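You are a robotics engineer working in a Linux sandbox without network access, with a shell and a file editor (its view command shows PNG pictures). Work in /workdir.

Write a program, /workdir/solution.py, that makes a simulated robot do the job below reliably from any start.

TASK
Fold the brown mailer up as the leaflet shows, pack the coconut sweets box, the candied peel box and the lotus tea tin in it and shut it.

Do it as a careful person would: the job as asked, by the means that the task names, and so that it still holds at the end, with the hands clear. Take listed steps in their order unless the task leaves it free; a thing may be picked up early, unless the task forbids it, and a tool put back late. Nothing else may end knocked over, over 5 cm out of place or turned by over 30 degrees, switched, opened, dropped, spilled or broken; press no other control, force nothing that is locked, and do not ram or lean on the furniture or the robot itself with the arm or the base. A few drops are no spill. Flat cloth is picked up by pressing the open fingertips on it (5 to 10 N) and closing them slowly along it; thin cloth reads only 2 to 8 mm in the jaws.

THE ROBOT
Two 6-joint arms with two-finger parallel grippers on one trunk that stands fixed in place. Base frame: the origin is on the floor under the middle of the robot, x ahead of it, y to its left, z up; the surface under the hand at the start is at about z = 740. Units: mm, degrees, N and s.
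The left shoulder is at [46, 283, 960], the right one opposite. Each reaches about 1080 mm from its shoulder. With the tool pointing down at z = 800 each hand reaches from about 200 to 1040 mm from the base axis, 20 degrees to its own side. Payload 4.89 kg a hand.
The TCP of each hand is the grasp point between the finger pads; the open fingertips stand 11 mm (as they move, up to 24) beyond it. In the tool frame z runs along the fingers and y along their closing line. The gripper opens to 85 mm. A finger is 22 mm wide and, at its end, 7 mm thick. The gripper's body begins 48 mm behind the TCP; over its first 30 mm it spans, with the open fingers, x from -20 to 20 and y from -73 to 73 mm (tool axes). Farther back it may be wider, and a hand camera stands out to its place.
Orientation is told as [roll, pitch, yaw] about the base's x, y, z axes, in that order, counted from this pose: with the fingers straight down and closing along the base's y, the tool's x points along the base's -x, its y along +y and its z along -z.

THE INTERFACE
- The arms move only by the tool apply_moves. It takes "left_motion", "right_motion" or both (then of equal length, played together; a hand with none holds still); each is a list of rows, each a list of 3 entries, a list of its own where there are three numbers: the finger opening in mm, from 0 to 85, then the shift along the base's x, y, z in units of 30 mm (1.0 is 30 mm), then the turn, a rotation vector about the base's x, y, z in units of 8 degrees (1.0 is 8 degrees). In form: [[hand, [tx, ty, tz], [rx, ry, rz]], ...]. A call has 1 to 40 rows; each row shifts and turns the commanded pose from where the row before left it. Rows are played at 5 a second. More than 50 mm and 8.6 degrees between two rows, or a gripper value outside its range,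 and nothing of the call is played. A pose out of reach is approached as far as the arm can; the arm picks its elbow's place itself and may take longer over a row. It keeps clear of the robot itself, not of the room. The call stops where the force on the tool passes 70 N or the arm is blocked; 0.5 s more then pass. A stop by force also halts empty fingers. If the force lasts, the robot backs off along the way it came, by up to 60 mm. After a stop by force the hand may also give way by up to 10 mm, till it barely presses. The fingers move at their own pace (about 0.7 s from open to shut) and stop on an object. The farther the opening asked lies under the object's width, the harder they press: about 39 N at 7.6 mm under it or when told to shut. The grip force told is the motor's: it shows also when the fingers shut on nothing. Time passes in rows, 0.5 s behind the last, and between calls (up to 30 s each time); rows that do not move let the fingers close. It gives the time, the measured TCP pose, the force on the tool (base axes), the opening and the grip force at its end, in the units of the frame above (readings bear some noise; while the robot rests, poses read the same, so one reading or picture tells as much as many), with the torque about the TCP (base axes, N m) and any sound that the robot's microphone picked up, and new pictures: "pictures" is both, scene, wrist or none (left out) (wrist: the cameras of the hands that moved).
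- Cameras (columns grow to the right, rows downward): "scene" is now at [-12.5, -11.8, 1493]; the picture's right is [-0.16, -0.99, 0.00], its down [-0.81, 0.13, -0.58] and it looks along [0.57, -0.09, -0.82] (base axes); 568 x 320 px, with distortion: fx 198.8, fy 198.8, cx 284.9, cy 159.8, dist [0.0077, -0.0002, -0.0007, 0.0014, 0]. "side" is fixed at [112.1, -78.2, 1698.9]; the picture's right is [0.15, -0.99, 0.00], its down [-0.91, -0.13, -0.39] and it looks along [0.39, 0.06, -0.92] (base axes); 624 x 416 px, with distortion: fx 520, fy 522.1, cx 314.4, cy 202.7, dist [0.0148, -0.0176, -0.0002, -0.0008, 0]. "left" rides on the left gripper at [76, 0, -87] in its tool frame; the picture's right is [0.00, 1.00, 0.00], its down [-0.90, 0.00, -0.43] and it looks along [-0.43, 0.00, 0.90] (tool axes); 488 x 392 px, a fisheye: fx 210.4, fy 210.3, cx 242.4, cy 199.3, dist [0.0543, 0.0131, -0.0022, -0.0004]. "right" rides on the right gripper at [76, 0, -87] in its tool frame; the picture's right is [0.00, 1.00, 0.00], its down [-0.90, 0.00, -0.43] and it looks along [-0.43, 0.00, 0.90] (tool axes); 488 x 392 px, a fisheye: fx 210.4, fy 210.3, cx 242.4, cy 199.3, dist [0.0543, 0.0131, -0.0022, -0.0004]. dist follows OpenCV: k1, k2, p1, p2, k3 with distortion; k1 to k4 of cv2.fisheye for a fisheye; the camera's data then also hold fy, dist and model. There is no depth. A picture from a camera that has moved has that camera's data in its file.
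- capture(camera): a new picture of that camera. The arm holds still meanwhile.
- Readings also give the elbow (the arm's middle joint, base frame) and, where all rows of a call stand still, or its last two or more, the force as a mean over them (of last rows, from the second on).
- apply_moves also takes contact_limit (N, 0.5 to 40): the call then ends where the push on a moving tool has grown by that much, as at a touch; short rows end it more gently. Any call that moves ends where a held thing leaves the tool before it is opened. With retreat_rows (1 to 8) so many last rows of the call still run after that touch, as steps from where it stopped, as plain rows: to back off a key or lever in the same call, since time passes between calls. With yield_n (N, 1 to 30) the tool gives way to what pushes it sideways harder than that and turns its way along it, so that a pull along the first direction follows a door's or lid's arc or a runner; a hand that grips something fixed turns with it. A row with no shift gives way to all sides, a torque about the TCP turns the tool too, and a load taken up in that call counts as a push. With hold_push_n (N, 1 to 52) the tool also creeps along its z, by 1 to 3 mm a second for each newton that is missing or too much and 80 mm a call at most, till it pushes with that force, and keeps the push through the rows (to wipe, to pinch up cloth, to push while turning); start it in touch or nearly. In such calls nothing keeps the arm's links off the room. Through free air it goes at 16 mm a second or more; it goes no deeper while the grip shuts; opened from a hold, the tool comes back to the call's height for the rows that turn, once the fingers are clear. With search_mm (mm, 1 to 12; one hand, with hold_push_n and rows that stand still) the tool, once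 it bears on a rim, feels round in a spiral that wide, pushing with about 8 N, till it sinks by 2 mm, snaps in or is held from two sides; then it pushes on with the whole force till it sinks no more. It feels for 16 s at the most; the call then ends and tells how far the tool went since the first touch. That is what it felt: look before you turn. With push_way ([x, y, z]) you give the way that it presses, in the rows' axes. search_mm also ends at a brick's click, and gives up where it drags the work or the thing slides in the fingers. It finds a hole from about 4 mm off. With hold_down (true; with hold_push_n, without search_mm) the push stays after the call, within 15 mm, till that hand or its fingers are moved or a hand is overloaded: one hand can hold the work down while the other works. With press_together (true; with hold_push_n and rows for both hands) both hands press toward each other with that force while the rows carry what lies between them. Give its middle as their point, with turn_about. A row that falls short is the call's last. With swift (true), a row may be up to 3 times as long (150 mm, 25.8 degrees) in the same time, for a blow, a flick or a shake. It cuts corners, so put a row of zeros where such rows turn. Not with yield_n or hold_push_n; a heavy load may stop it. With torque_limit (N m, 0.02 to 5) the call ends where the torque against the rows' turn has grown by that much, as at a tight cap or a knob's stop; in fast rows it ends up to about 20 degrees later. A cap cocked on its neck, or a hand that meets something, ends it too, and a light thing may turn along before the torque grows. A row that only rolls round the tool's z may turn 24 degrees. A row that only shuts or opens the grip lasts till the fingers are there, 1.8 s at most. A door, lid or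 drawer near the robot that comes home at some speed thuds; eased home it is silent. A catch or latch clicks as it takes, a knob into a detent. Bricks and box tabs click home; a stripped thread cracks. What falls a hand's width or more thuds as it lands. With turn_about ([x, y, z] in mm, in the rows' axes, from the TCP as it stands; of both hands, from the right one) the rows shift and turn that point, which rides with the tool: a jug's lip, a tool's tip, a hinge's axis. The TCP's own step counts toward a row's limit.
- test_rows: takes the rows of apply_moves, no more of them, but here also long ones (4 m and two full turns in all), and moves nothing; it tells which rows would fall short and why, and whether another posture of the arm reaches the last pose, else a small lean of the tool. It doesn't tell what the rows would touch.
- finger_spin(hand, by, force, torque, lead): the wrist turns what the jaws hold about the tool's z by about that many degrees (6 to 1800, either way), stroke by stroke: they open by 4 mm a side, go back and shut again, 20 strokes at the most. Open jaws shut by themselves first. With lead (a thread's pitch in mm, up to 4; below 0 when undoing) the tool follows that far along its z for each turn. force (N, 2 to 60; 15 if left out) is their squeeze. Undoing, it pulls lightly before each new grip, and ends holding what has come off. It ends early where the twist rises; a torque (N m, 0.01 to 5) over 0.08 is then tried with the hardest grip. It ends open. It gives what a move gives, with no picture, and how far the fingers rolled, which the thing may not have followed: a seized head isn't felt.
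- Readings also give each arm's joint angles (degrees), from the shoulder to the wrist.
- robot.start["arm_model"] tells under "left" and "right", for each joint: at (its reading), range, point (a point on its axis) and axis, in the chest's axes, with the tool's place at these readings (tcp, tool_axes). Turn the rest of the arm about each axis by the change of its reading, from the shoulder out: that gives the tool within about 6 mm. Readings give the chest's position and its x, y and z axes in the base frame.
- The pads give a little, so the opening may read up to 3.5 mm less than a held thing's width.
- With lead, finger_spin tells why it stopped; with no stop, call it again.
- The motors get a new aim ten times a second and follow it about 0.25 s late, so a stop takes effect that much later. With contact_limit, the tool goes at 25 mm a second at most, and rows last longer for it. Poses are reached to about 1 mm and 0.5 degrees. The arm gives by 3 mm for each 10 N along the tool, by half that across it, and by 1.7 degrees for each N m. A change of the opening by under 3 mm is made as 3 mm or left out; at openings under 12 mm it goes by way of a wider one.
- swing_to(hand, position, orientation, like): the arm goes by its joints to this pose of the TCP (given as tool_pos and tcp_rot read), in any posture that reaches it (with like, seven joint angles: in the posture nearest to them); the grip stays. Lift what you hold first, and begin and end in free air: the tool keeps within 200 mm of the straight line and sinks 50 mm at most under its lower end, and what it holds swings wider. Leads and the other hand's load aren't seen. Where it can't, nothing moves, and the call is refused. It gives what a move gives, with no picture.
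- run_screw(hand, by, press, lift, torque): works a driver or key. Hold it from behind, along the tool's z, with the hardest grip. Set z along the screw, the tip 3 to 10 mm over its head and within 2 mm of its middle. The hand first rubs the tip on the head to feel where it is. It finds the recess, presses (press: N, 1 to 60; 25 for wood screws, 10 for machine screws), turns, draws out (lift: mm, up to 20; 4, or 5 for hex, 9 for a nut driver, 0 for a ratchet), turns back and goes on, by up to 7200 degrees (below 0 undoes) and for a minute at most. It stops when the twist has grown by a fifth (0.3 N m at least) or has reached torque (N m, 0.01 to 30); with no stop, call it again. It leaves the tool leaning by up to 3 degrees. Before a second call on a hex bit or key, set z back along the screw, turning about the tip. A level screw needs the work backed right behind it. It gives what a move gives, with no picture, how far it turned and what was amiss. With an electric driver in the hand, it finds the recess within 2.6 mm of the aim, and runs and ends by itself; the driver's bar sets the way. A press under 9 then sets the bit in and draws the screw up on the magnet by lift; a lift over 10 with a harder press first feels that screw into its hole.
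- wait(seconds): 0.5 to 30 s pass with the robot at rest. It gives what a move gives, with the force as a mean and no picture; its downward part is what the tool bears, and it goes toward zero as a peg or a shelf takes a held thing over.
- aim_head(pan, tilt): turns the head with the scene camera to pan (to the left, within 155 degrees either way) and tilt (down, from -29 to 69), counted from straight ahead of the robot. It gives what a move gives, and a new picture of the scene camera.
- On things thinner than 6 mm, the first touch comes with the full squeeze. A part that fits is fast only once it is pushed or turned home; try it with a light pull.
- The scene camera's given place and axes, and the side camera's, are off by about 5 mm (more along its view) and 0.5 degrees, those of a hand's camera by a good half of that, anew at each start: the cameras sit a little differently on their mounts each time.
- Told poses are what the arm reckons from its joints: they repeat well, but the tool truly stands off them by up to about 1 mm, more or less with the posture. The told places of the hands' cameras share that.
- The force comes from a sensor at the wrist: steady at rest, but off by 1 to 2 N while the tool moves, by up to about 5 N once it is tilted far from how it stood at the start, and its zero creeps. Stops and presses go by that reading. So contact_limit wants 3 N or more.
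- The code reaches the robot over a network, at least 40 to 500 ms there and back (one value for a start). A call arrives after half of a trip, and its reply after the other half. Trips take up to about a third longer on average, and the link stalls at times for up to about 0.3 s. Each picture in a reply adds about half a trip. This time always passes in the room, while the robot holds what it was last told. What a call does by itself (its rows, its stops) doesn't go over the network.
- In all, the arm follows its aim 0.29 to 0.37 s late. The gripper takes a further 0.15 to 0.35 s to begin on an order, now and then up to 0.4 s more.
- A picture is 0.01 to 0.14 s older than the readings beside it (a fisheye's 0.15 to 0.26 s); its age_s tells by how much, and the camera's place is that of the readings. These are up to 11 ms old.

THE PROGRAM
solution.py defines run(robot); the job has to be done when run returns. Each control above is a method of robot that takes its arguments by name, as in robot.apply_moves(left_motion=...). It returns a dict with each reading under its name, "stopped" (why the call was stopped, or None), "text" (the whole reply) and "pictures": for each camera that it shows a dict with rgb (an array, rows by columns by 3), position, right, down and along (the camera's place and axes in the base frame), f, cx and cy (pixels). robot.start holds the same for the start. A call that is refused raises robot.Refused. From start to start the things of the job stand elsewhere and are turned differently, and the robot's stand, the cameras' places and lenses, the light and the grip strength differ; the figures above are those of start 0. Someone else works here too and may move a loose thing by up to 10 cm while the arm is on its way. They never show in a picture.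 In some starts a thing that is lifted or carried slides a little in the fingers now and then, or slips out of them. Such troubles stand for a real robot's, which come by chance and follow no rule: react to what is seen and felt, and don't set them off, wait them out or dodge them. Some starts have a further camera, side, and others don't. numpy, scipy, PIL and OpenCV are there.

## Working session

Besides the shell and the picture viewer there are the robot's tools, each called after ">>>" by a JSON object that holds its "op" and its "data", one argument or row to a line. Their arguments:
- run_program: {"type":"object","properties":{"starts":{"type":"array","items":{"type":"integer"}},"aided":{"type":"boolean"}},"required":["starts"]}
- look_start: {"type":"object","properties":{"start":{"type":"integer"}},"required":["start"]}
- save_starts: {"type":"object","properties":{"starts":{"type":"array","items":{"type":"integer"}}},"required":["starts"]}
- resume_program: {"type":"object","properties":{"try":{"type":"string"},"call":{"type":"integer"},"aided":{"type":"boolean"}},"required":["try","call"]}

Start 0 reads:
t: 0.0
left_tool_pos: [597.8, 230.8, 1051.0]
left_tcp_rot: [0.0, 0.0, 0.1]
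left_contact_force: [0.0, 0.0, 0.0]
left_moment: [0.0, 0.0, 0.0]
left_finger_gap: 85.3
left_grip_force: 0.1
left_joint angles: [5.8, 9.7, 0.0, 92.9, 102.6, 90.0, 5.8]
left_elbow: [131.1, 406.0, 1378.9]
right_tool_pos: [549.7, -373.3, 1058.3]
right_tcp_rot: [-0.2, -0.1, 0.0]
right_contact_force: [0.0, 0.0, 0.0]
right_moment: [0.0, 0.0, 0.0]
right_finger_gap: 85.3
right_grip_force: 0.1
right_joint angles: [-10.3, -1.3, 0.0, 103.9, 102.7, 90.2, -10.3]
right_elbow: [52.0, -411.2, 1384.9]
chest position: [-0.1, 0.0, 959.9]
chest axes: [[1.0, 0.0004, 0.0], [-0.0004, 1.0, 0.0], [0.0, 0.0, 1.0]]
head pan, tilt: [-9.1, 54.7]
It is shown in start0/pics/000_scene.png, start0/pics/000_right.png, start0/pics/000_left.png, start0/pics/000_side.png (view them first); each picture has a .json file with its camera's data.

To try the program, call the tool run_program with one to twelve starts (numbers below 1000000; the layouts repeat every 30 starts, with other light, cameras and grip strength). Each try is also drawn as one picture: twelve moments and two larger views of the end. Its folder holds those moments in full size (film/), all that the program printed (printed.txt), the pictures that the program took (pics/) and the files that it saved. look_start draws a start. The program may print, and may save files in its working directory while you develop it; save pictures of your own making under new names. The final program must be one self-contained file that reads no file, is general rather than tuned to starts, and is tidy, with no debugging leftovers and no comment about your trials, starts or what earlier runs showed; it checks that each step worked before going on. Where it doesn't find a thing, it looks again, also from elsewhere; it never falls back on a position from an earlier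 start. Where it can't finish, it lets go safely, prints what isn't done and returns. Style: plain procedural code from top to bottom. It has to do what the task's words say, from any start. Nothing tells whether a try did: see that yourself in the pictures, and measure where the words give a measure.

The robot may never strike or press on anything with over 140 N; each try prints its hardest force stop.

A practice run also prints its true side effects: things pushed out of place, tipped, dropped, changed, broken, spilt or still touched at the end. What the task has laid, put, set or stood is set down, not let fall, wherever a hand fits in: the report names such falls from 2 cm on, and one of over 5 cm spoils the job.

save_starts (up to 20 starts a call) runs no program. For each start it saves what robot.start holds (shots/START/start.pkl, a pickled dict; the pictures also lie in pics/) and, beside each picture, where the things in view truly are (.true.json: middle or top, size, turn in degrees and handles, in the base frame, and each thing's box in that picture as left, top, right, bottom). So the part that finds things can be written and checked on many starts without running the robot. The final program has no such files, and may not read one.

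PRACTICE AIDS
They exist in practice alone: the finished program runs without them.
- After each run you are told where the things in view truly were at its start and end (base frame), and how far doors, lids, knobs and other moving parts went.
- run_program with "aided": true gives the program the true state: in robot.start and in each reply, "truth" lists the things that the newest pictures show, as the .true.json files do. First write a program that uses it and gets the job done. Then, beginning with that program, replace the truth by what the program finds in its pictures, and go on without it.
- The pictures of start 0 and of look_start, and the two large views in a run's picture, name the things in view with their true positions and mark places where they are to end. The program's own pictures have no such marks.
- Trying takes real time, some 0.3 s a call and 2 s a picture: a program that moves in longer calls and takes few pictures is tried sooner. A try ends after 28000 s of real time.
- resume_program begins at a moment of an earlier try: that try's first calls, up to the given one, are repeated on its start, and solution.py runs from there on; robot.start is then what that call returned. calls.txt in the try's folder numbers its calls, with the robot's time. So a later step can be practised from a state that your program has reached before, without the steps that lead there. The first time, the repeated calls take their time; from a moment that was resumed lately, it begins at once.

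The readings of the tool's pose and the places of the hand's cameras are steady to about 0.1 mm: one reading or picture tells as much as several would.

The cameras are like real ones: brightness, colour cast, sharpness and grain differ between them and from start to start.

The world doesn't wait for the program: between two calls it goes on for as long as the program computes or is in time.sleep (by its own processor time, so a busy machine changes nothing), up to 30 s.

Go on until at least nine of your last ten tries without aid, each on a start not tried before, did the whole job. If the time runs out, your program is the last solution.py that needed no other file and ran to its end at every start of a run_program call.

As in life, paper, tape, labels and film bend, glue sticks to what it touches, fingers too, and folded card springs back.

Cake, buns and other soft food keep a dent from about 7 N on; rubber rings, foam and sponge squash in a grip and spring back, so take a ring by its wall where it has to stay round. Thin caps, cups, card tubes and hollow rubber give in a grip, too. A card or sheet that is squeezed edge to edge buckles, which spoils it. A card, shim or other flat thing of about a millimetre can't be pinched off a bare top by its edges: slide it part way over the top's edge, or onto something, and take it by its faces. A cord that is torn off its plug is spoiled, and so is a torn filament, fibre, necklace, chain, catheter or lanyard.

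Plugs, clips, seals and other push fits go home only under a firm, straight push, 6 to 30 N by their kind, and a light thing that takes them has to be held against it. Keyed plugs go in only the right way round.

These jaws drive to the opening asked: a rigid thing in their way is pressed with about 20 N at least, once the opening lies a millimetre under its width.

```bash
cd /workdir; ls -laR . | head -50; nproc; free -g; python3 -c "import cv2, scipy, numpy; print(cv2.__version__, scipy.__version__, numpy.__version__)"
```

```text
.:
total 16
drwxr-xr-x  4 agent agent 4096 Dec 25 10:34 .
drwxr-xr-x 22 root  root  4096 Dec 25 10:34 ..
drwxr-xr-x  2 agent agent 4096 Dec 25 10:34 pics
drwxr-xr-x  3 agent agent 4096 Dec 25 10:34 start0

./pics:
total 8
drwxr-xr-x 2 agent agent 4096 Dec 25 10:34 .
drwxr-xr-x 4 agent agent 4096 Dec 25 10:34 ..

./start0:
total 12
drwxr-xr-x 3 agent agent 4096 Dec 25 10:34 .
drwxr-xr-x 4 agent agent 4096 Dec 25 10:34 ..
drwxr-xr-x 2 agent agent 4096 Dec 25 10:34 pics

./start0/pics:
total 1264
drwxr-xr-x 2 agent agent   4096 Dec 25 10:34 .
drwxr-xr-x 3 agent agent   4096 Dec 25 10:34 ..
-rw-r--r-- 1 agent agent    268 Jan  1  1970 000_left.json
-rw-r--r-- 1 agent agent 274164 Jan  1  1970 000_left.png
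-rw-r--r-- 1 agent agent    271 Jan  1  1970 000_right.json
-rw-r--r-- 1 agent agent 284948 Jan  1  1970 000_right.png
-rw-r--r-- 1 agent agent    275 Jan  1  1970 000_scene.json
-rw-r--r-- 1 agent agent 302631 Jan  1  1970 000_scene.png
-rw-r--r-- 1 agent agent    275 Jan  1  1970 000_side.json
-rw-r--r-- 1 agent agent 403445 Jan  1  1970 000_side.png
2
               total        used        free      shared  buff/cache   available
Mem:               3           0           3           0           0           3
Swap:              0           0           0
4.12.0 1.16.1 2.3.5
```

View /workdir/start0/pics/000_scene.png

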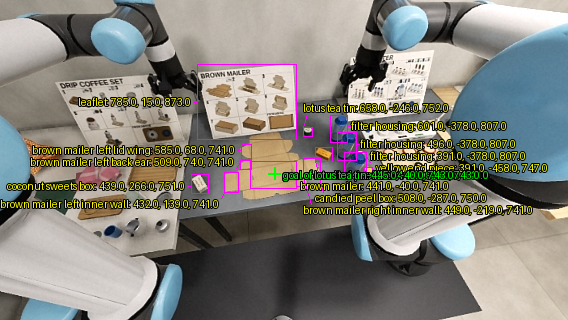

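View /workdir/start0/pics/000_side.png

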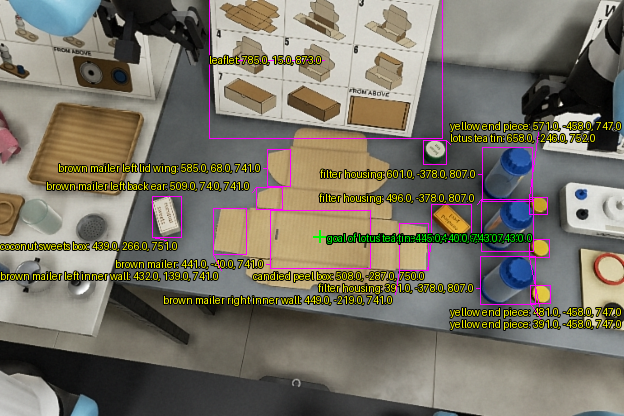

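View /workdir/start0/pics/000_left.png

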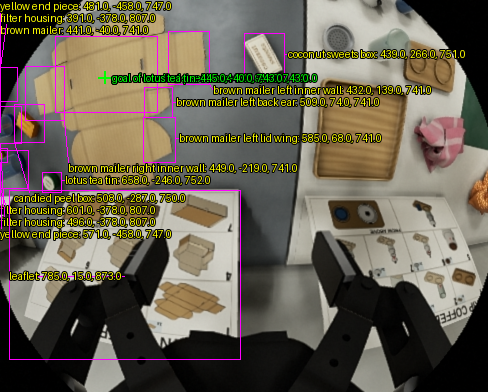

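View /workdir/start0/pics/000_right.png

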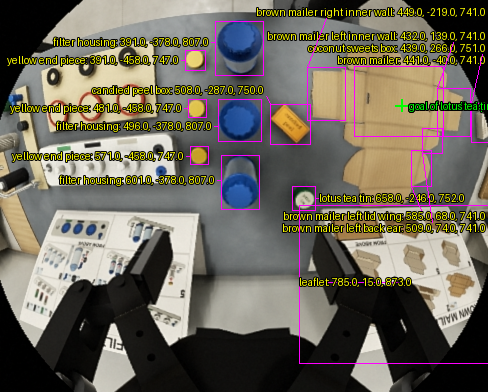

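>>> {"op": "save_starts", "data": {
  "starts": [0,1,2,3,4,5,6,7,8,9,10,11,12,13,14,15,16,17,18,19]
}}

```text
shots/0: start.pkl, pics/000_scene.true.json, pics/000_right.true.json, pics/000_left.true.json, pics/000_side.true.json
shots/1: start.pkl, pics/000_scene.true.json, pics/000_right.true.json, pics/000_left.true.json, pics/000_side.true.json
shots/2: start.pkl, pics/000_scene.true.json, pics/000_right.true.json, pics/000_left.true.json, pics/000_side.true.json
shots/3: start.pkl, pics/000_scene.true.json, pics/000_right.true.json, pics/000_left.true.json, pics/000_side.true.json
shots/4: start.pkl, pics/000_scene.true.json, pics/000_right.true.json, pics/000_left.true.json, pics/000_side.true.json
shots/5: start.pkl, pics/000_scene.true.json, pics/000_right.true.json, pics/000_left.true.json, pics/000_side.true.json
shots/6: start.pkl, pics/000_scene.true.json, pics/000_right.true.json, pics/000_left.true.json, pics/000_side.true.json
shots/7: start.pkl, pics/000_scene.true.json, pics/000_right.true.json, pics/000_left.true.json, pics/000_side.true.json
shots/8: start.pkl, pics/000_scene.true.json, pics/000_right.true.json, pics/000_left.true.json, pics/000_side.true.json
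shots/9: start.pkl, pics/000_scene.true.json, pics/000_right.true.json, pics/000_left.true.json, pics/000_side.true.json
shots/10: start.pkl, pics/000_scene.true.json, pics/000_right.true.json, pics/000_left.true.json, pics/000_side.true.json
shots/11: start.pkl, pics/000_scene.true.json, pics/000_right.true.json, pics/000_left.true.json, pics/000_side.true.json
shots/12: start.pkl, pics/000_scene.true.json, pics/000_right.true.json, pics/000_left.true.json, pics/000_side.true.json
shots/13: start.pkl, pics/000_scene.true.json, pics/000_right.true.json, pics/000_left.true.json, pics/000_side.true.json
shots/14: start.pkl, pics/000_scene.true.json, pics/000_right.true.json, pics/000_left.true.json, pics/000_side.true.json
shots/15: start.pkl, pics/000_scene.true.json, pics/000_right.true.json, pics/000_left.true.json, pics/000_side.true.json
shots/16: start.pkl, pics/000_scene.true.json, pics/000_right.true.json, pics/000_left.true.json, pics/000_side.true.json
shots/17: start.pkl, pics/000_scene.true.json, pics/000_right.true.json, pics/000_left.true.json, pics/000_side.true.json
shots/18: start.pkl, pics/000_scene.true.json, pics/000_right.true.json, pics/000_left.true.json, pics/000_side.true.json
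shots/19: start.pkl, pics/000_scene.true.json, pics/000_right.true.json, pics/000_left.true.json, pics/000_side.true.json
```

```bash
cd /workdir; cat start0/pics/*.json; ls -R shots | head -40
```

```text
{"position": [521.1, 231.3, 1137.7], "right": [-0.0009, 1.0, 0.0002], "down": [0.903, 0.0007, 0.4296], "along": [0.4296, 0.0006, -0.903], "f": 210.4, "cx": 242.4, "cy": 199.3, "fy": 210.3, "dist": [0.0543, 0.0131, -0.0022, -0.0004], "model": "fisheye", "age_s": 0.177}{"position": [473.3, -374.1, 1145.8], "right": [0.0003, 1.0, -0.0032], "down": [0.9016, 0.0012, 0.4326], "along": [0.4326, -0.003, -0.9016], "f": 210.4, "cx": 242.4, "cy": 199.3, "fy": 210.3, "dist": [0.0543, 0.0131, -0.0022, -0.0004], "model": "fisheye", "age_s": 0.199}{"position": [-12.5, -11.8, 1493.0], "right": [-0.1576, -0.9875, 0.0], "down": [-0.8061, 0.1286, -0.5776], "along": [0.5704, -0.091, -0.8163], "f": 198.8, "cx": 284.9, "cy": 159.8, "fy": 198.8, "dist": [0.0077, -0.0002, -0.0007, 0.0014, 0], "model": "radial", "age_s": 0.046}{"position": [112.1, -78.2, 1698.9], "right": [0.1456, -0.9893, 0.0], "down": [-0.9107, -0.134, -0.3906], "along": [0.3865, 0.0569, -0.9205], "f": 520.0, "cx": 314.4, "cy": 202.7, "fy": 522.1, "dist": [0.0148, -0.0176, -0.0002, -0.0008, 0], "model": "radial", "age_s": 0.046}shots:
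0
1
10
11
12
13
14
15
16
17
18
19
2
3
4
5
6
7
8
9

shots/0:
pics
start.pkl

shots/0/pics:
000_left.json
000_left.png
000_left.true.json
000_right.json
000_right.png
000_right.true.json
000_scene.json
000_scene.png
000_scene.true.json
000_side.json
000_side.png
000_side.true.json
```

```bash
cd /workdir; python3 -c "
import json,pickle
for c in ['scene','side']:
    d=json.load(open(f'shots/0/pics/000_{c}.true.json'))
    print(c)
    for t in (d if isinstance(d,list) else d.items()): print('  ',t)
s=pickle.load(open('shots/0/start.pkl','rb'))
for k,v in s.items():
    if k!='pictures': print(k,':',v)
print({k:(x if k!='rgb' else x.shape) for k,x in s['pictures']['left'].items()})
"
```

```text
scene
   ('time_s', 0.0)
   ('things', [{'name': 'brown mailer', 'centre': [441.0, -40.0, 741.0], 'size': [186.0, 98.0, 3.0], 'yaw': -87.0, 'tilt': 0, 'foot_top_z': [740.0, 743.0], 'box': [250, 161, 296, 188]}, {'name': 'coconut sweets box', 'centre': [439.0, 266.0, 751.0], 'size': [70.0, 36.0, 22.0], 'yaw': -151.0, 'tilt': 0, 'foot_top_z': [740.0, 762.0], 'box': [191, 174, 208, 193]}, {'name': 'brown mailer inside', 'top': [445.0, -40.0, 743.0], 'size': [142.0, 71.0], 'yaw': -87.0}, {'name': 'candied peel box', 'centre': [508.0, -287.0, 750.0], 'size': [66.0, 36.0, 20.0], 'yaw': 49.0, 'tilt': 0, 'foot_top_z': [740.0, 760.0], 'box': [315, 147, 332, 161]}, {'name': 'lotus tea tin', 'centre': [658.0, -246.0, 752.0], 'size': [44.0, 44.0, 24.0], 'yaw': 50.0, 'tilt': 0, 'foot_top_z': [740.0, 764.0], 'box': [303, 127, 312, 136]}, {'name': 'filter housing', 'centre': [601.0, -378.0, 807.0], 'size': [58.0, 58.0, 134.0], 'yaw': -90.0, 'tilt': 0, 'foot_top_z': [740.0, 874.0], 'box': [330, 115, 347, 142]}, {'name': 'filter housing', 'centre': [496.0, -378.0, 807.0], 'size': [58.0, 58.0, 134.0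], 'yaw': -90.0, 'tilt': 0, 'foot_top_z': [740.0, 874.0], 'box': [337, 132, 356, 160]}, {'name': 'filter housing', 'centre': [391.0, -378.0, 807.0], 'size': [58.0, 58.0, 134.0], 'yaw': -90.0, 'tilt': 0, 'foot_top_z': [740.0, 874.0], 'box': [344, 152, 366, 179]}, {'name': 'yellow end piece', 'centre': [571.0, -458.0, 747.0], 'size': [32.0, 32.0, 13.0], 'yaw': -90.0, 'tilt': 0, 'foot_top_z': [740.0, 753.0]}, {'name': 'yellow end piece', 'centre': [481.0, -458.0, 747.0], 'size': [32.0, 32.0, 13.0], 'yaw': -90.0, 'tilt': 0, 'foot_top_z': [740.0, 753.0]}, {'name': 'brown mailer left lid wing', 'centre': [585.0, 68.0, 741.0], 'handles': [[594.0, 86.0, 741.0]], 'moves': 'turns', 'axis': [1.0, 0.05, 0.0], 'pivot': [584.0, 49.0, 741.0], 'now': 0.0, 'shut_open': [90.0, 0.0], 'box': [241, 144, 251, 159]}, {'name': 'brown mailer left back ear', 'centre': [509.0, 74.0, 741.0], 'handles': [[504.0, 90.0, 741.0]], 'moves': 'turns', 'axis': [1.0, 0.05, 0.0], 'pivot': [512.0, 53.0, 741.0], 'now': 0.0, 'shut_open': [90.0, 0.0], 'box': [240, 160, 251, 169]}, {'name': 'yellow end piece', 'centre': [391.0, -458.0, 747.0], 'size': [32.0, 32.0, 13.0], 'yaw': -90.0, 'tilt': 0, 'foot_top_z': [740.0, 753.0], 'box': [364, 167, 372, 174]}, {'name': 'leaflet', 'centre': [785.0, 15.0, 873.0], 'size': [420.0, 193.0, 265.0], 'yaw': -90.0, 'tilt': 0, 'foot_top_z': [740.0, 1005.0], 'box': [197, 64, 296, 139]}, {'name': 'brown mailer left inner wall', 'centre': [432.0, 139.0, 741.0], 'handles': [[431.0, 157.0, 741.0]], 'moves': 'turns', 'axis': [1.0, 0.05, 0.0], 'pivot': [433.0, 113.0, 741.0], 'now': -0.0, 'shut_open': [90.0, 0.0], 'box': [224, 172, 238, 192]}, {'name': 'brown mailer right inner wall', 'centre': [449.0, -219.0, 741.0], 'handles': [[450.0, -237.0, 741.0]], 'moves': 'turns', 'axis': [-1.0, -0.05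, 0.0], 'pivot': [448.0, -193.0, 741.0], 'now': 0.0, 'shut_open': [90.0, 0.0], 'box': [303, 158, 320, 177]}])
side
   ('time_s', 0.0)
   ('things', [{'name': 'brown mailer', 'centre': [441.0, -40.0, 741.0], 'size': [186.0, 98.0, 3.0], 'yaw': -87.0, 'tilt': 0, 'foot_top_z': [740.0, 743.0], 'box': [270, 210, 370, 268]}, {'name': 'coconut sweets box', 'centre': [439.0, 266.0, 751.0], 'size': [70.0, 36.0, 22.0], 'yaw': -151.0, 'tilt': 0, 'foot_top_z': [740.0, 762.0], 'box': [152, 196, 181, 237]}, {'name': 'brown mailer inside', 'top': [445.0, -40.0, 743.0], 'size': [142.0, 71.0], 'yaw': -87.0}, {'name': 'candied peel box', 'centre': [508.0, -287.0, 750.0], 'size': [66.0, 36.0, 20.0], 'yaw': 49.0, 'tilt': 0, 'foot_top_z': [740.0, 760.0], 'box': [431, 204, 471, 241]}, {'name': 'lotus tea tin', 'centre': [658.0, -246.0, 752.0], 'size': [44.0, 44.0, 24.0], 'yaw': 50.0, 'tilt': 0, 'foot_top_z': [740.0, 764.0], 'box': [423, 140, 446, 164]}, {'name': 'filter housing', 'centre': [601.0, -378.0, 807.0], 'size': [58.0, 58.0, 134.0], 'yaw': -90.0, 'tilt': 0, 'foot_top_z': [740.0, 874.0], 'box': [482, 147, 532, 201]}, {'name': 'filter housing', 'centre': [496.0, -378.0, 807.0], 'size': [58.0, 58.0, 134.0], 'yaw': -90.0, 'tilt': 0, 'foot_top_z': [740.0, 874.0], 'box': [481, 199, 533, 251]}, {'name': 'filter housing', 'centre': [391.0, -378.0, 807.0], 'size': [58.0, 58.0, 134.0], 'yaw': -90.0, 'tilt': 0, 'foot_top_z': [740.0, 874.0], 'box': [480, 256, 535, 304]}, {'name': 'yellow end piece', 'centre': [571.0, -458.0, 747.0], 'size': [32.0, 32.0, 13.0], 'yaw': -90.0, 'tilt': 0, 'foot_top_z': [740.0, 753.0], 'box': [529, 197, 547, 214]}, {'name': 'yellow end piece', 'centre': [481.0, -458.0, 747.0], 'size': [32.0, 32.0, 13.0], 'yaw': -90.0, 'tilt': 0, 'foot_top_z': [740.0, 753.0], 'box': [529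, 239, 549, 257]}, {'name': 'brown mailer left lid wing', 'centre': [585.0, 68.0, 741.0], 'handles': [[594.0, 86.0, 741.0]], 'moves': 'turns', 'axis': [1.0, 0.05, 0.0], 'pivot': [584.0, 49.0, 741.0], 'now': 0.0, 'shut_open': [90.0, 0.0], 'box': [267, 149, 290, 186]}, {'name': 'brown mailer left back ear', 'centre': [509.0, 74.0, 741.0], 'handles': [[504.0, 90.0, 741.0]], 'moves': 'turns', 'axis': [1.0, 0.05, 0.0], 'pivot': [512.0, 53.0, 741.0], 'now': 0.0, 'shut_open': [90.0, 0.0], 'box': [256, 187, 282, 209]}, {'name': 'yellow end piece', 'centre': [391.0, -458.0, 747.0], 'size': [32.0, 32.0, 13.0], 'yaw': -90.0, 'tilt': 0, 'foot_top_z': [740.0, 753.0], 'box': [530, 285, 550, 303]}, {'name': 'leaflet', 'centre': [785.0, 15.0, 873.0], 'size': [420.0, 193.0, 265.0], 'yaw': -90.0, 'tilt': 0, 'foot_top_z': [740.0, 1005.0], 'box': [209, -12, 442, 138]}, {'name': 'brown mailer left inner wall', 'centre': [432.0, 139.0, 741.0], 'handles': [[431.0, 157.0, 741.0]], 'moves': 'turns', 'axis': [1.0, 0.05, 0.0], 'pivot': [433.0, 113.0, 741.0], 'now': -0.0, 'shut_open': [90.0, 0.0], 'box': [213, 208, 246, 254]}, {'name': 'brown mailer right inner wall', 'centre': [449.0, -219.0, 741.0], 'handles': [[450.0, -237.0, 741.0]], 'moves': 'turns', 'axis': [-1.0, -0.05, 0.0], 'pivot': [448.0, -193.0, 741.0], 'now': 0.0, 'shut_open': [90.0, 0.0], 'box': [399, 223, 428, 270]}])
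stopped : None
text : t: 0.0
left_tool_pos: [597.8, 230.8, 1051.0]
left_tcp_rot: [0.0, 0.0, 0.1]
left_contact_force: [0.0, 0.0, 0.0]
left_moment: [0.0, 0.0, 0.0]
left_finger_gap: 85.3
left_grip_force: 0.1
left_joint angles: [5.8, 9.7, 0.0, 92.9, 102.6, 90.0, 5.8]
left_elbow: [131.1, 406.0, 1378.9]
right_tool_pos: [549.7, -373.3, 1058.3]
right_tcp_rot: [-0.2, -0.1, 0.0]
right_contact_force: [0.0, 0.0, 0.0]
right_moment: [0.0, 0.0, 0.0]
right_finger_gap: 85.3
right_grip_force: 0.1
right_joint angles: [-10.3, -1.3, 0.0, 103.9, 102.7, 90.2, -10.3]
right_elbow: [52.0, -411.2, 1384.9]
chest position: [-0.1, 0.0, 959.9]
chest axes: [[1.0, 0.0004, 0.0], [-0.0004, 1.0, 0.0], [0.0, 0.0, 1.0]]
head pan, tilt: [-9.1, 54.7]
t : 0.0
left_tool_pos : [597.8, 230.8, 1051.0]
left_tcp_rot : [0.0, 0.0, 0.1]
left_contact_force : [0.0, 0.0, 0.0]
left_moment : [0.0, 0.0, 0.0]
left_finger_gap : 85.3
left_grip_force : 0.1
left_joint angles : [5.8, 9.7, 0.0, 92.9, 102.6, 90.0, 5.8]
left_elbow : [131.1, 406.0, 1378.9]
right_tool_pos : [549.7, -373.3, 1058.3]
right_tcp_rot : [-0.2, -0.1, 0.0]
right_contact_force : [0.0, 0.0, 0.0]
right_moment : [0.0, 0.0, 0.0]
right_finger_gap : 85.3
right_grip_force : 0.1
right_joint angles : [-10.3, -1.3, 0.0, 103.9, 102.7, 90.2, -10.3]
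right_elbow : [52.0, -411.2, 1384.9]
chest position : [-0.1, 0.0, 959.9]
chest axes : [[1.0, 0.0004, 0.0], [-0.0004, 1.0, 0.0], [0.0, 0.0, 1.0]]
head pan, tilt : [-9.1, 54.7]
arm_model : {'left': {'at': [5.79, 9.74, 0.0, 92.92, 102.62, 89.98, 5.82], 'range': [[-170.0, 170.0], [-95.0, 112.0], [0.0, 0.0], [2.0, 164.0], [-66.0, 273.0], [-170.0, 170.0], [-175.0, 175.0]], 'point': [[60.0, 420.0, 0.0], [46.1, 282.7, 0.0], [46.1, 282.7, 0.0], [130.8, 405.8, 418.9], [511.4, 367.2, 333.0], [498.6, 240.9, 333.0], [598.0, 230.8, 232.9]], 'axis': [[0.0, 0.0, -1.0], [0.1008, 0.9949, 0.0], [0.0, 0.0, 0.0], [0.1008, 0.9949, 0.0], [-0.1008, -0.9949, 0.0], [0.9949, -0.1008, -0.0006], [0.0006, 0.0003, 1.0]], 'slides': [False, False, False, False, False, False, False], 'tcp': [597.9, 230.7, 90.9], 'tool_axes': [[-1.0, -0.0005, 0.0006], [-0.0005, 1.0, -0.0003], [-0.0006, -0.0003, -1.0]]}, 'right': {'at': [-10.31, -1.34, 0.0, 103.87, 102.71, 90.19, -10.29], 'range': [[-170.0, 170.0], [-95.0, 112.0], [0.0, 0.0], [2.0, 164.0], [-66.0, 273.0], [-170.0, 170.0], [-175.0, 175.0]], 'point': [[60.0, -420.0, 0.0], [84.7, -284.2, 0.0], [84.7, -284.2, 0.0], [51.5, -411.3, 424.9], [428.0, -479.8, 339.9], [450.7, -354.8, 339.9], [549.3, -373.1, 240.2]], 'axis': [[0.0, 0.0, 1.0], [0.1789, 0.9839, 0.0], [0.0, 0.0, 0.0], [0.1789, 0.9839, 0.0], [-0.1789, -0.9839, 0.0], [-0.9839, 0.1789, -0.0032], [0.0026, -0.0039, -1.0]], 'slides': [False, False, False, False, False, False, False], 'tcp': [549.7, -373.7, 98.2], 'tool_axes': [[-1.0, 0.0003, -0.0026], [0.0003, 1.0, -0.0039], [0.0026, -0.0039, -1.0]]}}
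{'position': array([ 521.1,  231.3, 1137.7]), 'right': array([-9.e-04,  1.e+00,  2.e-04]), 'down': array([9.030e-01, 7.000e-04, 4.296e-01]), 'along': array([ 4.296e-01,  6.000e-04, -9.030e-01]), 'f': 210.4, 'cx': 242.4, 'cy': 199.3, 'fy': 210.3, 'dist': array([ 0.0543,  0.0131, -0.0022, -0.0004]), 'model': 'fisheye', 'age_s': 0.177, 'rgb': (392, 488, 3)}
```

>>> {"op": "save_starts", "data": {
  "starts": [20,21,22,23,24,25,26,27,28,29]
}}

```text
shots/20: start.pkl, pics/000_scene.true.json, pics/000_right.true.json, pics/000_left.true.json, pics/000_side.true.json
shots/21: start.pkl, pics/000_scene.true.json, pics/000_right.true.json, pics/000_left.true.json, pics/000_side.true.json
shots/22: start.pkl, pics/000_scene.true.json, pics/000_right.true.json, pics/000_left.true.json, pics/000_side.true.json
shots/23: start.pkl, pics/000_scene.true.json, pics/000_right.true.json, pics/000_left.true.json, pics/000_side.true.json
shots/24: start.pkl, pics/000_scene.true.json, pics/000_right.true.json, pics/000_left.true.json, pics/000_side.true.json
shots/25: start.pkl, pics/000_scene.true.json, pics/000_right.true.json, pics/000_left.true.json, pics/000_side.true.json
shots/26: start.pkl, pics/000_scene.true.json, pics/000_right.true.json, pics/000_left.true.json, pics/000_side.true.json
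shots/27: start.pkl, pics/000_scene.true.json, pics/000_right.true.json, pics/000_left.true.json, pics/000_side.true.json
shots/28: start.pkl, pics/000_scene.true.json, pics/000_right.true.json, pics/000_left.true.json, pics/000_side.true.json
shots/29: start.pkl, pics/000_scene.true.json, pics/000_right.true.json, pics/000_left.true.json, pics/000_side.true.json
```

```bash
cd /workdir; python3 -c "
import json,pickle,glob
for s in range(30):
    th={}
    for c in ['scene','side','left','right']:
        try: d=json.load(open(f'shots/{s}/pics/000_{c}.true.json'))
        except: continue
        for t in d['things']: th.setdefault(t['name'],t)
    st=pickle.load(open(f'shots/{s}/start.pkl','rb'))
    print('==',s, list(st['pictures']), st['left_tool_pos'], st['right_tool_pos'], st['chest position'])
    o=[]
    for n,t in th.items():
        if 'mailer' in n and n not in('brown mailer',): continue
        o.append(f\"{n}:{[int(x) for x in t.get('centre',t.get('top',[]))]} {[int(x) for x in t.get('size',[])]} {t.get('yaw')}\")
    print('   '+' | '.join(o))
"
```

```text
== 0 ['scene', 'right', 'left', 'side'] [597.8, 230.8, 1051.0] [549.7, -373.3, 1058.3] [-0.1, 0.0, 959.9]
   brown mailer:[441, -40, 741] [186, 98, 3] -87.0 | coconut sweets box:[439, 266, 751] [70, 36, 22] -151.0 | candied peel box:[508, -287, 750] [66, 36, 20] 49.0 | lotus tea tin:[658, -246, 752] [44, 44, 24] 50.0 | filter housing:[601, -378, 807] [58, 58, 134] -90.0 | yellow end piece:[571, -458, 747] [32, 32, 13] -90.0 | leaflet:[785, 15, 873] [420, 193, 265] -90.0
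== 1 ['scene', 'right', 'left', 'side'] [632.0, 411.3, 1051.7] [586.2, -170.6, 1001.9] [0.2, 0.0, 960.0]
   brown mailer:[537, 118, 741] [186, 98, 3] -112.0 | coconut sweets box:[522, 372, 751] [70, 36, 22] -133.0 | candied peel box:[516, -164, 750] [66, 36, 20] 178.0 | lotus tea tin:[569, -91, 752] [44, 44, 24] -150.0 | filter housing:[596, -278, 807] [58, 58, 134] -90.0 | yellow end piece:[581, -358, 747] [32, 32, 13] -90.0
== 2 ['scene', 'right', 'left', 'side'] [557.4, 56.7, 1051.7] [620.2, -412.6, 1062.5] [-0.1, 0.1, 960.1]
   brown mailer:[437, -68, 741] [186, 98, 3] -75.0 | coconut sweets box:[489, 207, 751] [70, 36, 22] 172.0 | candied peel box:[515, -347, 750] [66, 36, 20] -107.0 | lotus tea tin:[630, -291, 752] [44, 44, 24] -49.0 | filter housing:[601, -428, 807] [58, 58, 134] -90.0 | yellow end piece:[571, -508, 747] [32, 32, 13] -90.0 | leaflet:[793, -61, 873] [420, 193, 265] -90.0
== 3 ['scene', 'right', 'left', 'side'] [544.1, 132.5, 1074.6] [523.2, -310.4, 1001.8] [-0.1, -0.0, 959.9]
   brown mailer:[436, -34, 741] [186, 98, 3] -87.0 | coconut sweets box:[430, 232, 751] [70, 36, 22] 162.0 | candied peel box:[538, -273, 750] [66, 36, 20] 38.0 | lotus tea tin:[631, -343, 752] [44, 44, 24] -36.0 | filter housing:[496, -428, 807] [58, 58, 134] -90.0 | yellow end piece:[481, -508, 747] [32, 32, 13] -90.0
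== 4 ['scene', 'right', 'left', 'side'] [673.6, 224.2, 1013.2] [519.3, -210.4, 1058.1] [-0.1, -0.0, 960.0]
   brown mailer:[426, -11, 741] [186, 98, 3] -93.0 | coconut sweets box:[383, 274, 751] [70, 36, 22] 78.0 | candied peel box:[526, -206, 750] [66, 36, 20] -59.0 | lotus tea tin:[625, -181, 752] [44, 44, 24] -54.0 | filter housing:[496, -328, 807] [58, 58, 134] -90.0 | leaflet:[792, 48, 873] [420, 193, 265] -89.0
== 5 ['scene', 'right', 'left', 'side'] [643.5, 62.0, 1014.0] [626.8, -369.1, 1002.1] [-0.1, 0.2, 959.9]
   brown mailer:[478, -116, 741] [186, 98, 3] -96.0 | coconut sweets box:[617, 169, 751] [70, 36, 22] 107.0 | candied peel box:[678, -331, 750] [66, 36, 20] 175.0 | lotus tea tin:[728, -256, 752] [44, 44, 24] 7.0 | filter housing:[596, -428, 807] [58, 58, 134] -90.0 | yellow end piece:[671, -508, 747] [32, 32, 13] -90.0
== 6 ['scene', 'right', 'left', 'side'] [636.1, 257.7, 1069.5] [616.4, -259.2, 1033.7] [0.1, 0.1, 959.9]
   brown mailer:[481, 16, 741] [186, 98, 3] -79.0 | coconut sweets box:[619, 238, 751] [70, 36, 22] 33.0 | candied peel box:[592, -221, 750] [66, 36, 20] -162.0 | lotus tea tin:[674, -158, 752] [44, 44, 24] -1.0 | filter housing:[651, -378, 807] [58, 58, 134] -90.0 | yellow end piece:[621, -458, 747] [32, 32, 13] -90.0
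== 7 ['scene', 'right', 'left', 'side'] [644.6, 54.9, 982.0] [595.5, -477.3, 1019.6] [-0.1, 0.3, 960.0]
   brown mailer:[406, -116, 741] [186, 98, 3] -76.0 | coconut sweets box:[465, 143, 751] [70, 36, 22] -169.0 | candied peel box:[565, -261, 750] [66, 36, 20] 59.0 | lotus tea tin:[645, -255, 752] [44, 44, 24] 54.0 | filter housing:[601, -428, 807] [58, 58, 134] -90.0 | leaflet:[800, -33, 873] [420, 193, 265] -89.0 | yellow end piece:[571, -508, 747] [32, 32, 13] -90.0
== 8 ['scene', 'right', 'left', 'side'] [525.1, 196.9, 1053.9] [630.6, -187.7, 994.0] [-0.0, 0.0, 960.1]
   brown mailer:[398, 55, 741] [186, 98, 3] -86.0 | coconut sweets box:[497, 293, 751] [70, 36, 22] -47.0 | candied peel box:[569, -187, 750] [66, 36, 20] -164.0 | lotus tea tin:[480, -216, 752] [44, 44, 24] -94.0 | filter housing:[601, -328, 807] [58, 58, 134] -90.0 | yellow end piece:[571, -408, 747] [32, 32, 13] -90.0
== 9 ['scene', 'right', 'left', 'side'] [659.5, 313.7, 985.1] [514.4, -222.1, 1048.4] [-0.1, -0.1, 960.0]
   brown mailer:[417, 35, 741] [186, 98, 3] -92.0 | coconut sweets box:[558, 243, 751] [70, 36, 22] 128.0 | candied peel box:[613, -135, 750] [66, 36, 20] -166.0 | lotus tea tin:[476, -255, 752] [44, 44, 24] -165.0 | filter housing:[496, -378, 807] [58, 58, 134] -90.0 | bamboo tray:[563, 466, 750] [190, 190, 20] -90.0 | leaflet:[797, 571, 873] [420, 193, 265] -90.0
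== 10 ['scene', 'right', 'left', 'side'] [628.1, 226.9, 1072.9] [710.6, -306.7, 1018.9] [-0.3, -0.1, 960.0]
   brown mailer:[445, 19, 741] [186, 98, 3] -78.0 | coconut sweets box:[577, 222, 751] [70, 36, 22] -162.0 | candied peel box:[419, -240, 750] [66, 36, 20] -35.0 | lotus tea tin:[515, -231, 752] [44, 44, 24] -66.0 | filter housing:[601, -428, 807] [58, 58, 134] -90.0 | leaflet:[790, -53, 873] [420, 193, 265] -93.0 | yellow end piece:[571, -508, 747] [32, 32, 13] -90.0 | bamboo tray:[563, 416, 750] [190, 190, 20] -90.0
== 11 ['scene', 'right', 'left', 'side'] [627.7, 110.6, 976.1] [660.2, -460.5, 986.4] [-0.0, -0.1, 960.0]
   brown mailer:[404, -74, 741] [186, 98, 3] -71.0 | coconut sweets box:[533, 177, 751] [70, 36, 22] 11.0 | candied peel box:[547, -324, 750] [66, 36, 20] -30.0 | lotus tea tin:[606, -197, 752] [44, 44, 24] -91.0 | filter housing:[601, -478, 807] [58, 58, 134] -90.0 | yellow end piece:[571, -558, 747] [32, 32, 13] -90.0 | leaflet:[798, -90, 873] [420, 193, 265] -90.0
== 12 ['scene', 'right', 'left', 'side'] [629.1, 130.5, 1003.3] [676.5, -419.0, 988.7] [-0.0, 0.0, 960.1]
   brown mailer:[537, -88, 741] [186, 98, 3] -66.0 | coconut sweets box:[673, 200, 751] [70, 36, 22] 152.0 | candied peel box:[703, -306, 750] [66, 36, 20] -10.0 | lotus tea tin:[534, -323, 752] [44, 44, 24] -15.0 | filter housing:[701, -428, 807] [58, 58, 134] -90.0 | yellow end piece:[671, -508, 747] [32, 32, 13] -90.0
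== 13 ['scene', 'right', 'left', 'side'] [703.5, 274.6, 979.4] [584.1, -198.4, 1020.7] [-0.1, 0.0, 960.0]
   brown mailer:[472, 56, 741] [186, 98, 3] -103.0 | coconut sweets box:[534, 338, 751] [70, 36, 22] -61.0 | candied peel box:[511, -228, 750] [66, 36, 20] 156.0 | lotus tea tin:[606, -173, 752] [44, 44, 24] 42.0 | filter housing:[546, -328, 807] [58, 58, 134] -90.0 | leaflet:[836, 63, 873] [420, 193, 265] -86.0
== 14 ['scene', 'right', 'left', 'side'] [560.0, 11.9, 1043.4] [477.1, -388.1, 1054.8] [-0.1, -0.1, 960.2]
   brown mailer:[385, -138, 741] [186, 98, 3] -86.0 | coconut sweets box:[622, 51, 751] [70, 36, 22] 67.0 | candied peel box:[618, -266, 750] [66, 36, 20] 59.0 | lotus tea tin:[667, -345, 752] [44, 44, 24] -10.0 | filter housing:[496, -478, 807] [58, 58, 134] -90.0 | leaflet:[788, -88, 873] [420, 193, 265] -93.0
== 15 ['scene', 'right', 'left', 'side'] [677.4, 248.3, 1030.7] [523.4, -200.7, 1069.8] [-0.1, 0.0, 959.9]
   brown mailer:[419, 3, 741] [186, 98, 3] -67.0 | coconut sweets box:[457, 258, 751] [70, 36, 22] -75.0 | candied peel box:[618, -170, 750] [66, 36, 20] -152.0 | lotus tea tin:[481, -276, 752] [44, 44, 24] 102.0 | filter housing:[496, -378, 807] [58, 58, 134] -90.0 | leaflet:[797, 5, 873] [420, 193, 265] -89.0
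== 16 ['scene', 'right', 'left', 'side'] [542.4, 140.9, 1054.0] [490.1, -349.6, 994.1] [-0.0, 0.1, 960.1]
   brown mailer:[525, -67, 741] [186, 98, 3] -109.0 | coconut sweets box:[701, 120, 751] [70, 36, 22] 37.0 | candied peel box:[513, -394, 750] [66, 36, 20] 54.0 | lotus tea tin:[724, -374, 752] [44, 44, 24] 103.0 | filter housing:[491, -478, 807] [58, 58, 134] -90.0 | yellow end piece:[491, -558, 747] [32, 32, 13] -90.0
== 17 ['scene', 'right', 'left', 'side'] [558.0, 281.4, 991.1] [710.6, -292.0, 989.0] [0.0, 0.1, 960.0]
   brown mailer:[437, 51, 741] [186, 98, 3] -112.0 | coconut sweets box:[615, 318, 751] [70, 36, 22] 44.0 | candied peel box:[396, -201, 750] [66, 36, 20] 160.0 | lotus tea tin:[623, -178, 752] [44, 44, 24] 33.0 | filter housing:[601, -328, 807] [58, 58, 134] -90.0 | yellow end piece:[571, -408, 747] [32, 32, 13] -90.0 | bamboo tray:[563, 516, 750] [190, 190, 20] -90.0 | drip plate:[393, 451, 747] [60, 60, 15] -90.0
== 18 ['scene', 'right', 'left', 'side'] [543.6, 137.4, 1077.2] [650.1, -389.7, 982.5] [-0.0, -0.0, 960.0]
   brown mailer:[540, -3, 741] [186, 98, 3] -85.0 | coconut sweets box:[555, 256, 751] [70, 36, 22] -157.0 | candied peel box:[684, -215, 750] [66, 36, 20] 1.0 | lotus tea tin:[779, -280, 752] [44, 44, 24] 128.0 | filter housing:[701, -378, 807] [58, 58, 134] -90.0 | yellow end piece:[671, -458, 747] [32, 32, 13] -90.0 | red sealing ring:[554, -584, 760] [60, 60, 4] -90.0
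== 19 ['scene', 'right', 'left', 'side'] [544.5, 133.7, 1037.7] [699.5, -388.1, 1018.3] [-0.0, 0.2, 959.9]
   brown mailer:[463, 5, 741] [186, 98, 3] -69.0 | coconut sweets box:[492, 251, 751] [70, 36, 22] 128.0 | candied peel box:[459, -238, 750] [66, 36, 20] 146.0 | lotus tea tin:[569, -263, 752] [44, 44, 24] 150.0 | filter housing:[651, -378, 807] [58, 58, 134] -90.0 | yellow end piece:[621, -458, 747] [32, 32, 13] -90.0
== 20 ['scene', 'right', 'left', 'side'] [548.3, 353.7, 1073.7] [553.0, -96.3, 1005.0] [0.2, -0.0, 960.1]
   brown mailer:[532, 163, 741] [186, 98, 3] -68.0 | coconut sweets box:[733, 373, 751] [70, 36, 22] -133.0 | candied peel box:[521, -159, 750] [66, 36, 20] -114.0 | lotus tea tin:[652, -98, 752] [44, 44, 24] -158.0 | filter housing:[596, -278, 807] [58, 58, 134] -90.0
== 21 ['scene', 'right', 'left', 'side'] [682.6, 252.9, 1046.1] [595.5, -285.4, 1000.7] [-0.1, 0.1, 959.9]
   brown mailer:[489, 15, 741] [186, 98, 3] -64.0 | coconut sweets box:[665, 279, 751] [70, 36, 22] -148.0 | candied peel box:[476, -251, 750] [66, 36, 20] -66.0 | lotus tea tin:[713, -262, 752] [44, 44, 24] -129.0 | filter housing:[546, -378, 807] [58, 58, 134] -90.0 | yellow end piece:[621, -458, 747] [32, 32, 13] -90.0
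== 22 ['scene', 'right', 'left', 'side'] [599.1, 284.1, 1045.2] [662.6, -325.3, 1035.0] [-0.0, -0.1, 960.0]
   brown mailer:[472, 62, 741] [186, 98, 3] -90.0 | coconut sweets box:[584, 263, 751] [70, 36, 22] -98.0 | candied peel box:[431, -229, 750] [66, 36, 20] 89.0 | lotus tea tin:[684, -155, 752] [44, 44, 24] -23.0 | filter housing:[651, -328, 807] [58, 58, 134] -90.0 | yellow end piece:[621, -408, 747] [32, 32, 13] -90.0
== 23 ['scene', 'right', 'left', 'side'] [655.7, 179.2, 981.4] [597.2, -253.1, 1029.1] [0.1, 0.0, 960.1]
   brown mailer:[488, -7, 741] [186, 98, 3] -76.0 | coconut sweets box:[436, 235, 751] [70, 36, 22] -6.0 | candied peel box:[487, -282, 750] [66, 36, 20] -120.0 | lotus tea tin:[687, -229, 752] [44, 44, 24] 28.0 | filter housing:[546, -378, 807] [58, 58, 134] -90.0 | leaflet:[840, -18, 873] [420, 193, 265] -89.0
== 24 ['scene', 'right', 'left', 'side'] [623.6, 133.9, 972.2] [657.8, -308.5, 1002.9] [0.1, -0.0, 960.0]
   brown mailer:[497, -14, 741] [186, 98, 3] -96.0 | coconut sweets box:[672, 166, 751] [70, 36, 22] -99.0 | candied peel box:[594, -336, 750] [66, 36, 20] -134.0 | lotus tea tin:[579, -243, 752] [44, 44, 24] -123.0 | filter housing:[651, -428, 807] [58, 58, 134] -90.0
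== 25 ['scene', 'right', 'left', 'side'] [645.9, 284.8, 1049.8] [514.7, -222.6, 1076.2] [-0.1, -0.0, 960.0]
   brown mailer:[570, 54, 741] [186, 98, 3] -100.0 | coconut sweets box:[618, 325, 751] [70, 36, 22] 143.0 | candied peel box:[532, -205, 750] [66, 36, 20] -4.0 | lotus tea tin:[708, -189, 752] [44, 44, 24] -164.0 | filter housing:[541, -328, 807] [58, 58, 134] -90.0 | drip plate:[543, 451, 747] [60, 60, 15] -90.0
== 26 ['scene', 'right', 'left', 'side'] [535.8, 165.9, 1041.2] [556.6, -387.3, 1013.4] [-0.2, 0.1, 960.1]
   brown mailer:[511, -62, 741] [186, 98, 3] -105.0 | coconut sweets box:[646, 203, 751] [70, 36, 22] -109.0 | candied peel box:[749, -348, 750] [66, 36, 20] 168.0 | lotus tea tin:[624, -323, 752] [44, 44, 24] -127.0 | filter housing:[596, -428, 807] [58, 58, 134] -90.0 | yellow end piece:[581, -508, 747] [32, 32, 13] -90.0
== 27 ['scene', 'right', 'left', 'side'] [538.5, 155.3, 1012.3] [595.7, -362.8, 1028.6] [0.1, 0.1, 960.0]
   brown mailer:[500, -18, 741] [186, 98, 3] -84.0 | coconut sweets box:[670, 196, 751] [70, 36, 22] -147.0 | candied peel box:[649, -286, 750] [66, 36, 20] -164.0 | lotus tea tin:[698, -179, 752] [44, 44, 24] 126.0 | filter housing:[546, -378, 807] [58, 58, 134] -90.0 | yellow end piece:[621, -458, 747] [32, 32, 13] -90.0
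== 28 ['scene', 'right', 'left', 'side'] [709.9, 288.1, 976.4] [608.8, -205.1, 1057.7] [0.1, 0.0, 960.0]
   brown mailer:[419, 56, 741] [186, 98, 3] -98.0 | coconut sweets box:[605, 248, 751] [70, 36, 22] 115.0 | candied peel box:[600, -238, 750] [66, 36, 20] -50.0 | lotus tea tin:[493, -183, 752] [44, 44, 24] -46.0 | filter housing:[601, -328, 807] [58, 58, 134] -90.0 | leaflet:[798, 60, 873] [420, 193, 265] -90.0 | bamboo tray:[563, 516, 750] [190, 190, 20] -90.0
== 29 ['scene', 'right', 'left', 'side'] [527.3, 190.7, 1036.5] [515.6, -328.6, 989.4] [-0.1, 0.1, 959.9]
   brown mailer:[521, -11, 741] [186, 98, 3] -105.0 | coconut sweets box:[622, 247, 751] [70, 36, 22] 154.0 | candied peel box:[596, -263, 750] [66, 36, 20] 10.0 | lotus tea tin:[729, -226, 752] [44, 44, 24] 29.0 | filter housing:[491, -428, 807] [58, 58, 134] -90.0 | yellow end piece:[491, -508, 747] [32, 32, 13] -90.0
```

```bash
cd /workdir; mkdir -p v; python3 -c "
import cv2
im=cv2.imread('shots/0/pics/000_side.png')
cv2.imwrite('v/a.png',cv2.resize(im[0:320,140:480],None,fx=3.5,fy=3.5,interpolation=cv2.INTER_CUBIC))
"
```

```text
(no output)
```

View /workdir/v/a.png

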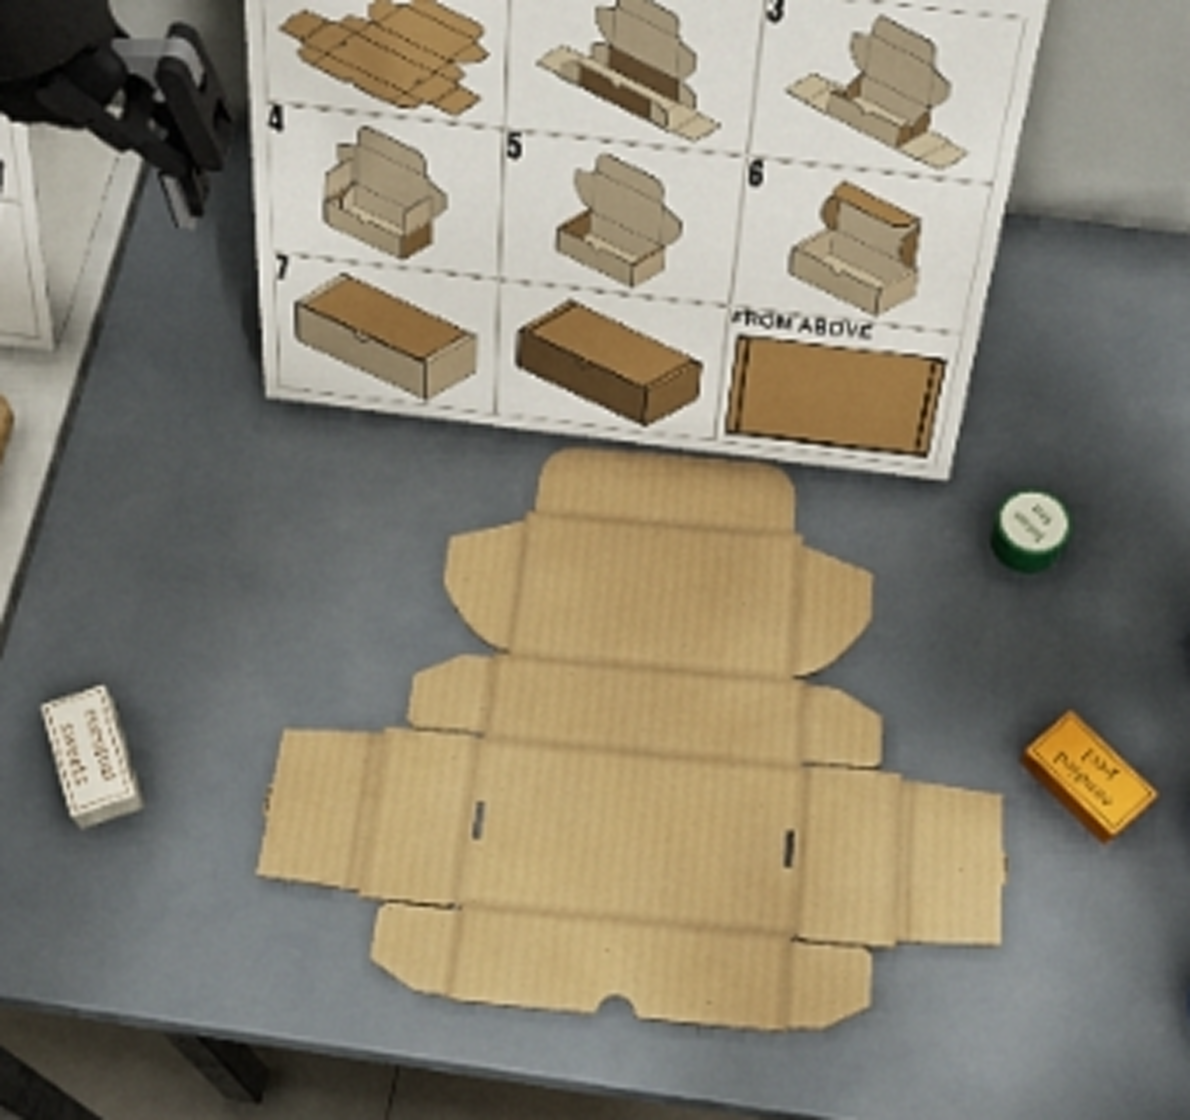

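```bash
cd /workdir; mkdir -p dev; cat > dev/base0.py <<'EOF'
import numpy as np, cv2, json, pickle, time
from scipy.spatial.transform import Rotation as Rot
R0 = np.diag([-1.0, 1.0, -1.0])
def rpy(r): return Rot.from_euler('xyz', r, degrees=True).as_matrix() @ R0
class S: pass
def init(robot):
    S.robot = robot; S.last = robot.start
    S.cmd = {h: (np.array(robot.start[h+'_tool_pos'], float), rpy(robot.start[h+'_tcp_rot']), robot.start[h+'_finger_gap']) for h in ('left','right')}
def go(step=40, **kw):
    tg = {h: kw.pop(h) for h in ('left','right') if h in kw}
    n = 1
    for h,(p,R,g) in tg.items():
        p0,Rr,g0 = S.cmd[h]
        n = max(n, int(np.ceil(np.linalg.norm(np.array(p)-p0)/step)), int(np.ceil(np.degrees(Rot.from_matrix(R@Rr.T).magnitude())/8)))
    for h,(p,R,g) in tg.items():
        p0,Rr,g0 = S.cmd[h]
        kw[h+'_motion'] = [[float(min(g,85)), ((np.array(p)-p0)/n/30).tolist(), (Rot.from_matrix(R@Rr.T).as_rotvec(degrees=True)/n/8).tolist()]]*n
        S.cmd[h] = (np.array(p,float),R,g)
    S.last = S.robot.apply_moves(**kw)
    return S.last
EOF
cat dev/base0.py > solution.py; cat >> solution.py <<'EOF'
def run(robot):
    init(robot)
    print(robot.start.keys())
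    print(json.dumps(robot.start.get('truth'))[:3000])
    for (p,r) in [((660,15,930),(0,-35,0)), ((700,100,905),(0,-35,0)), ((700,-70,905),(0,-35,0)), ((520,-40,900),(0,25,0)), ((460,60,830),(0,25,0)), ((590,40,850),(0,25,0))]:
        r=go(left=(p,rpy(r),85), pictures='wrist')
        print(r['text'])
    r=go(left=((450,100,900),rpy((0,0,0)),0), pictures='both')
    print(r['text'])
    print(r.keys())
EOF
```

```text
(no output)
```

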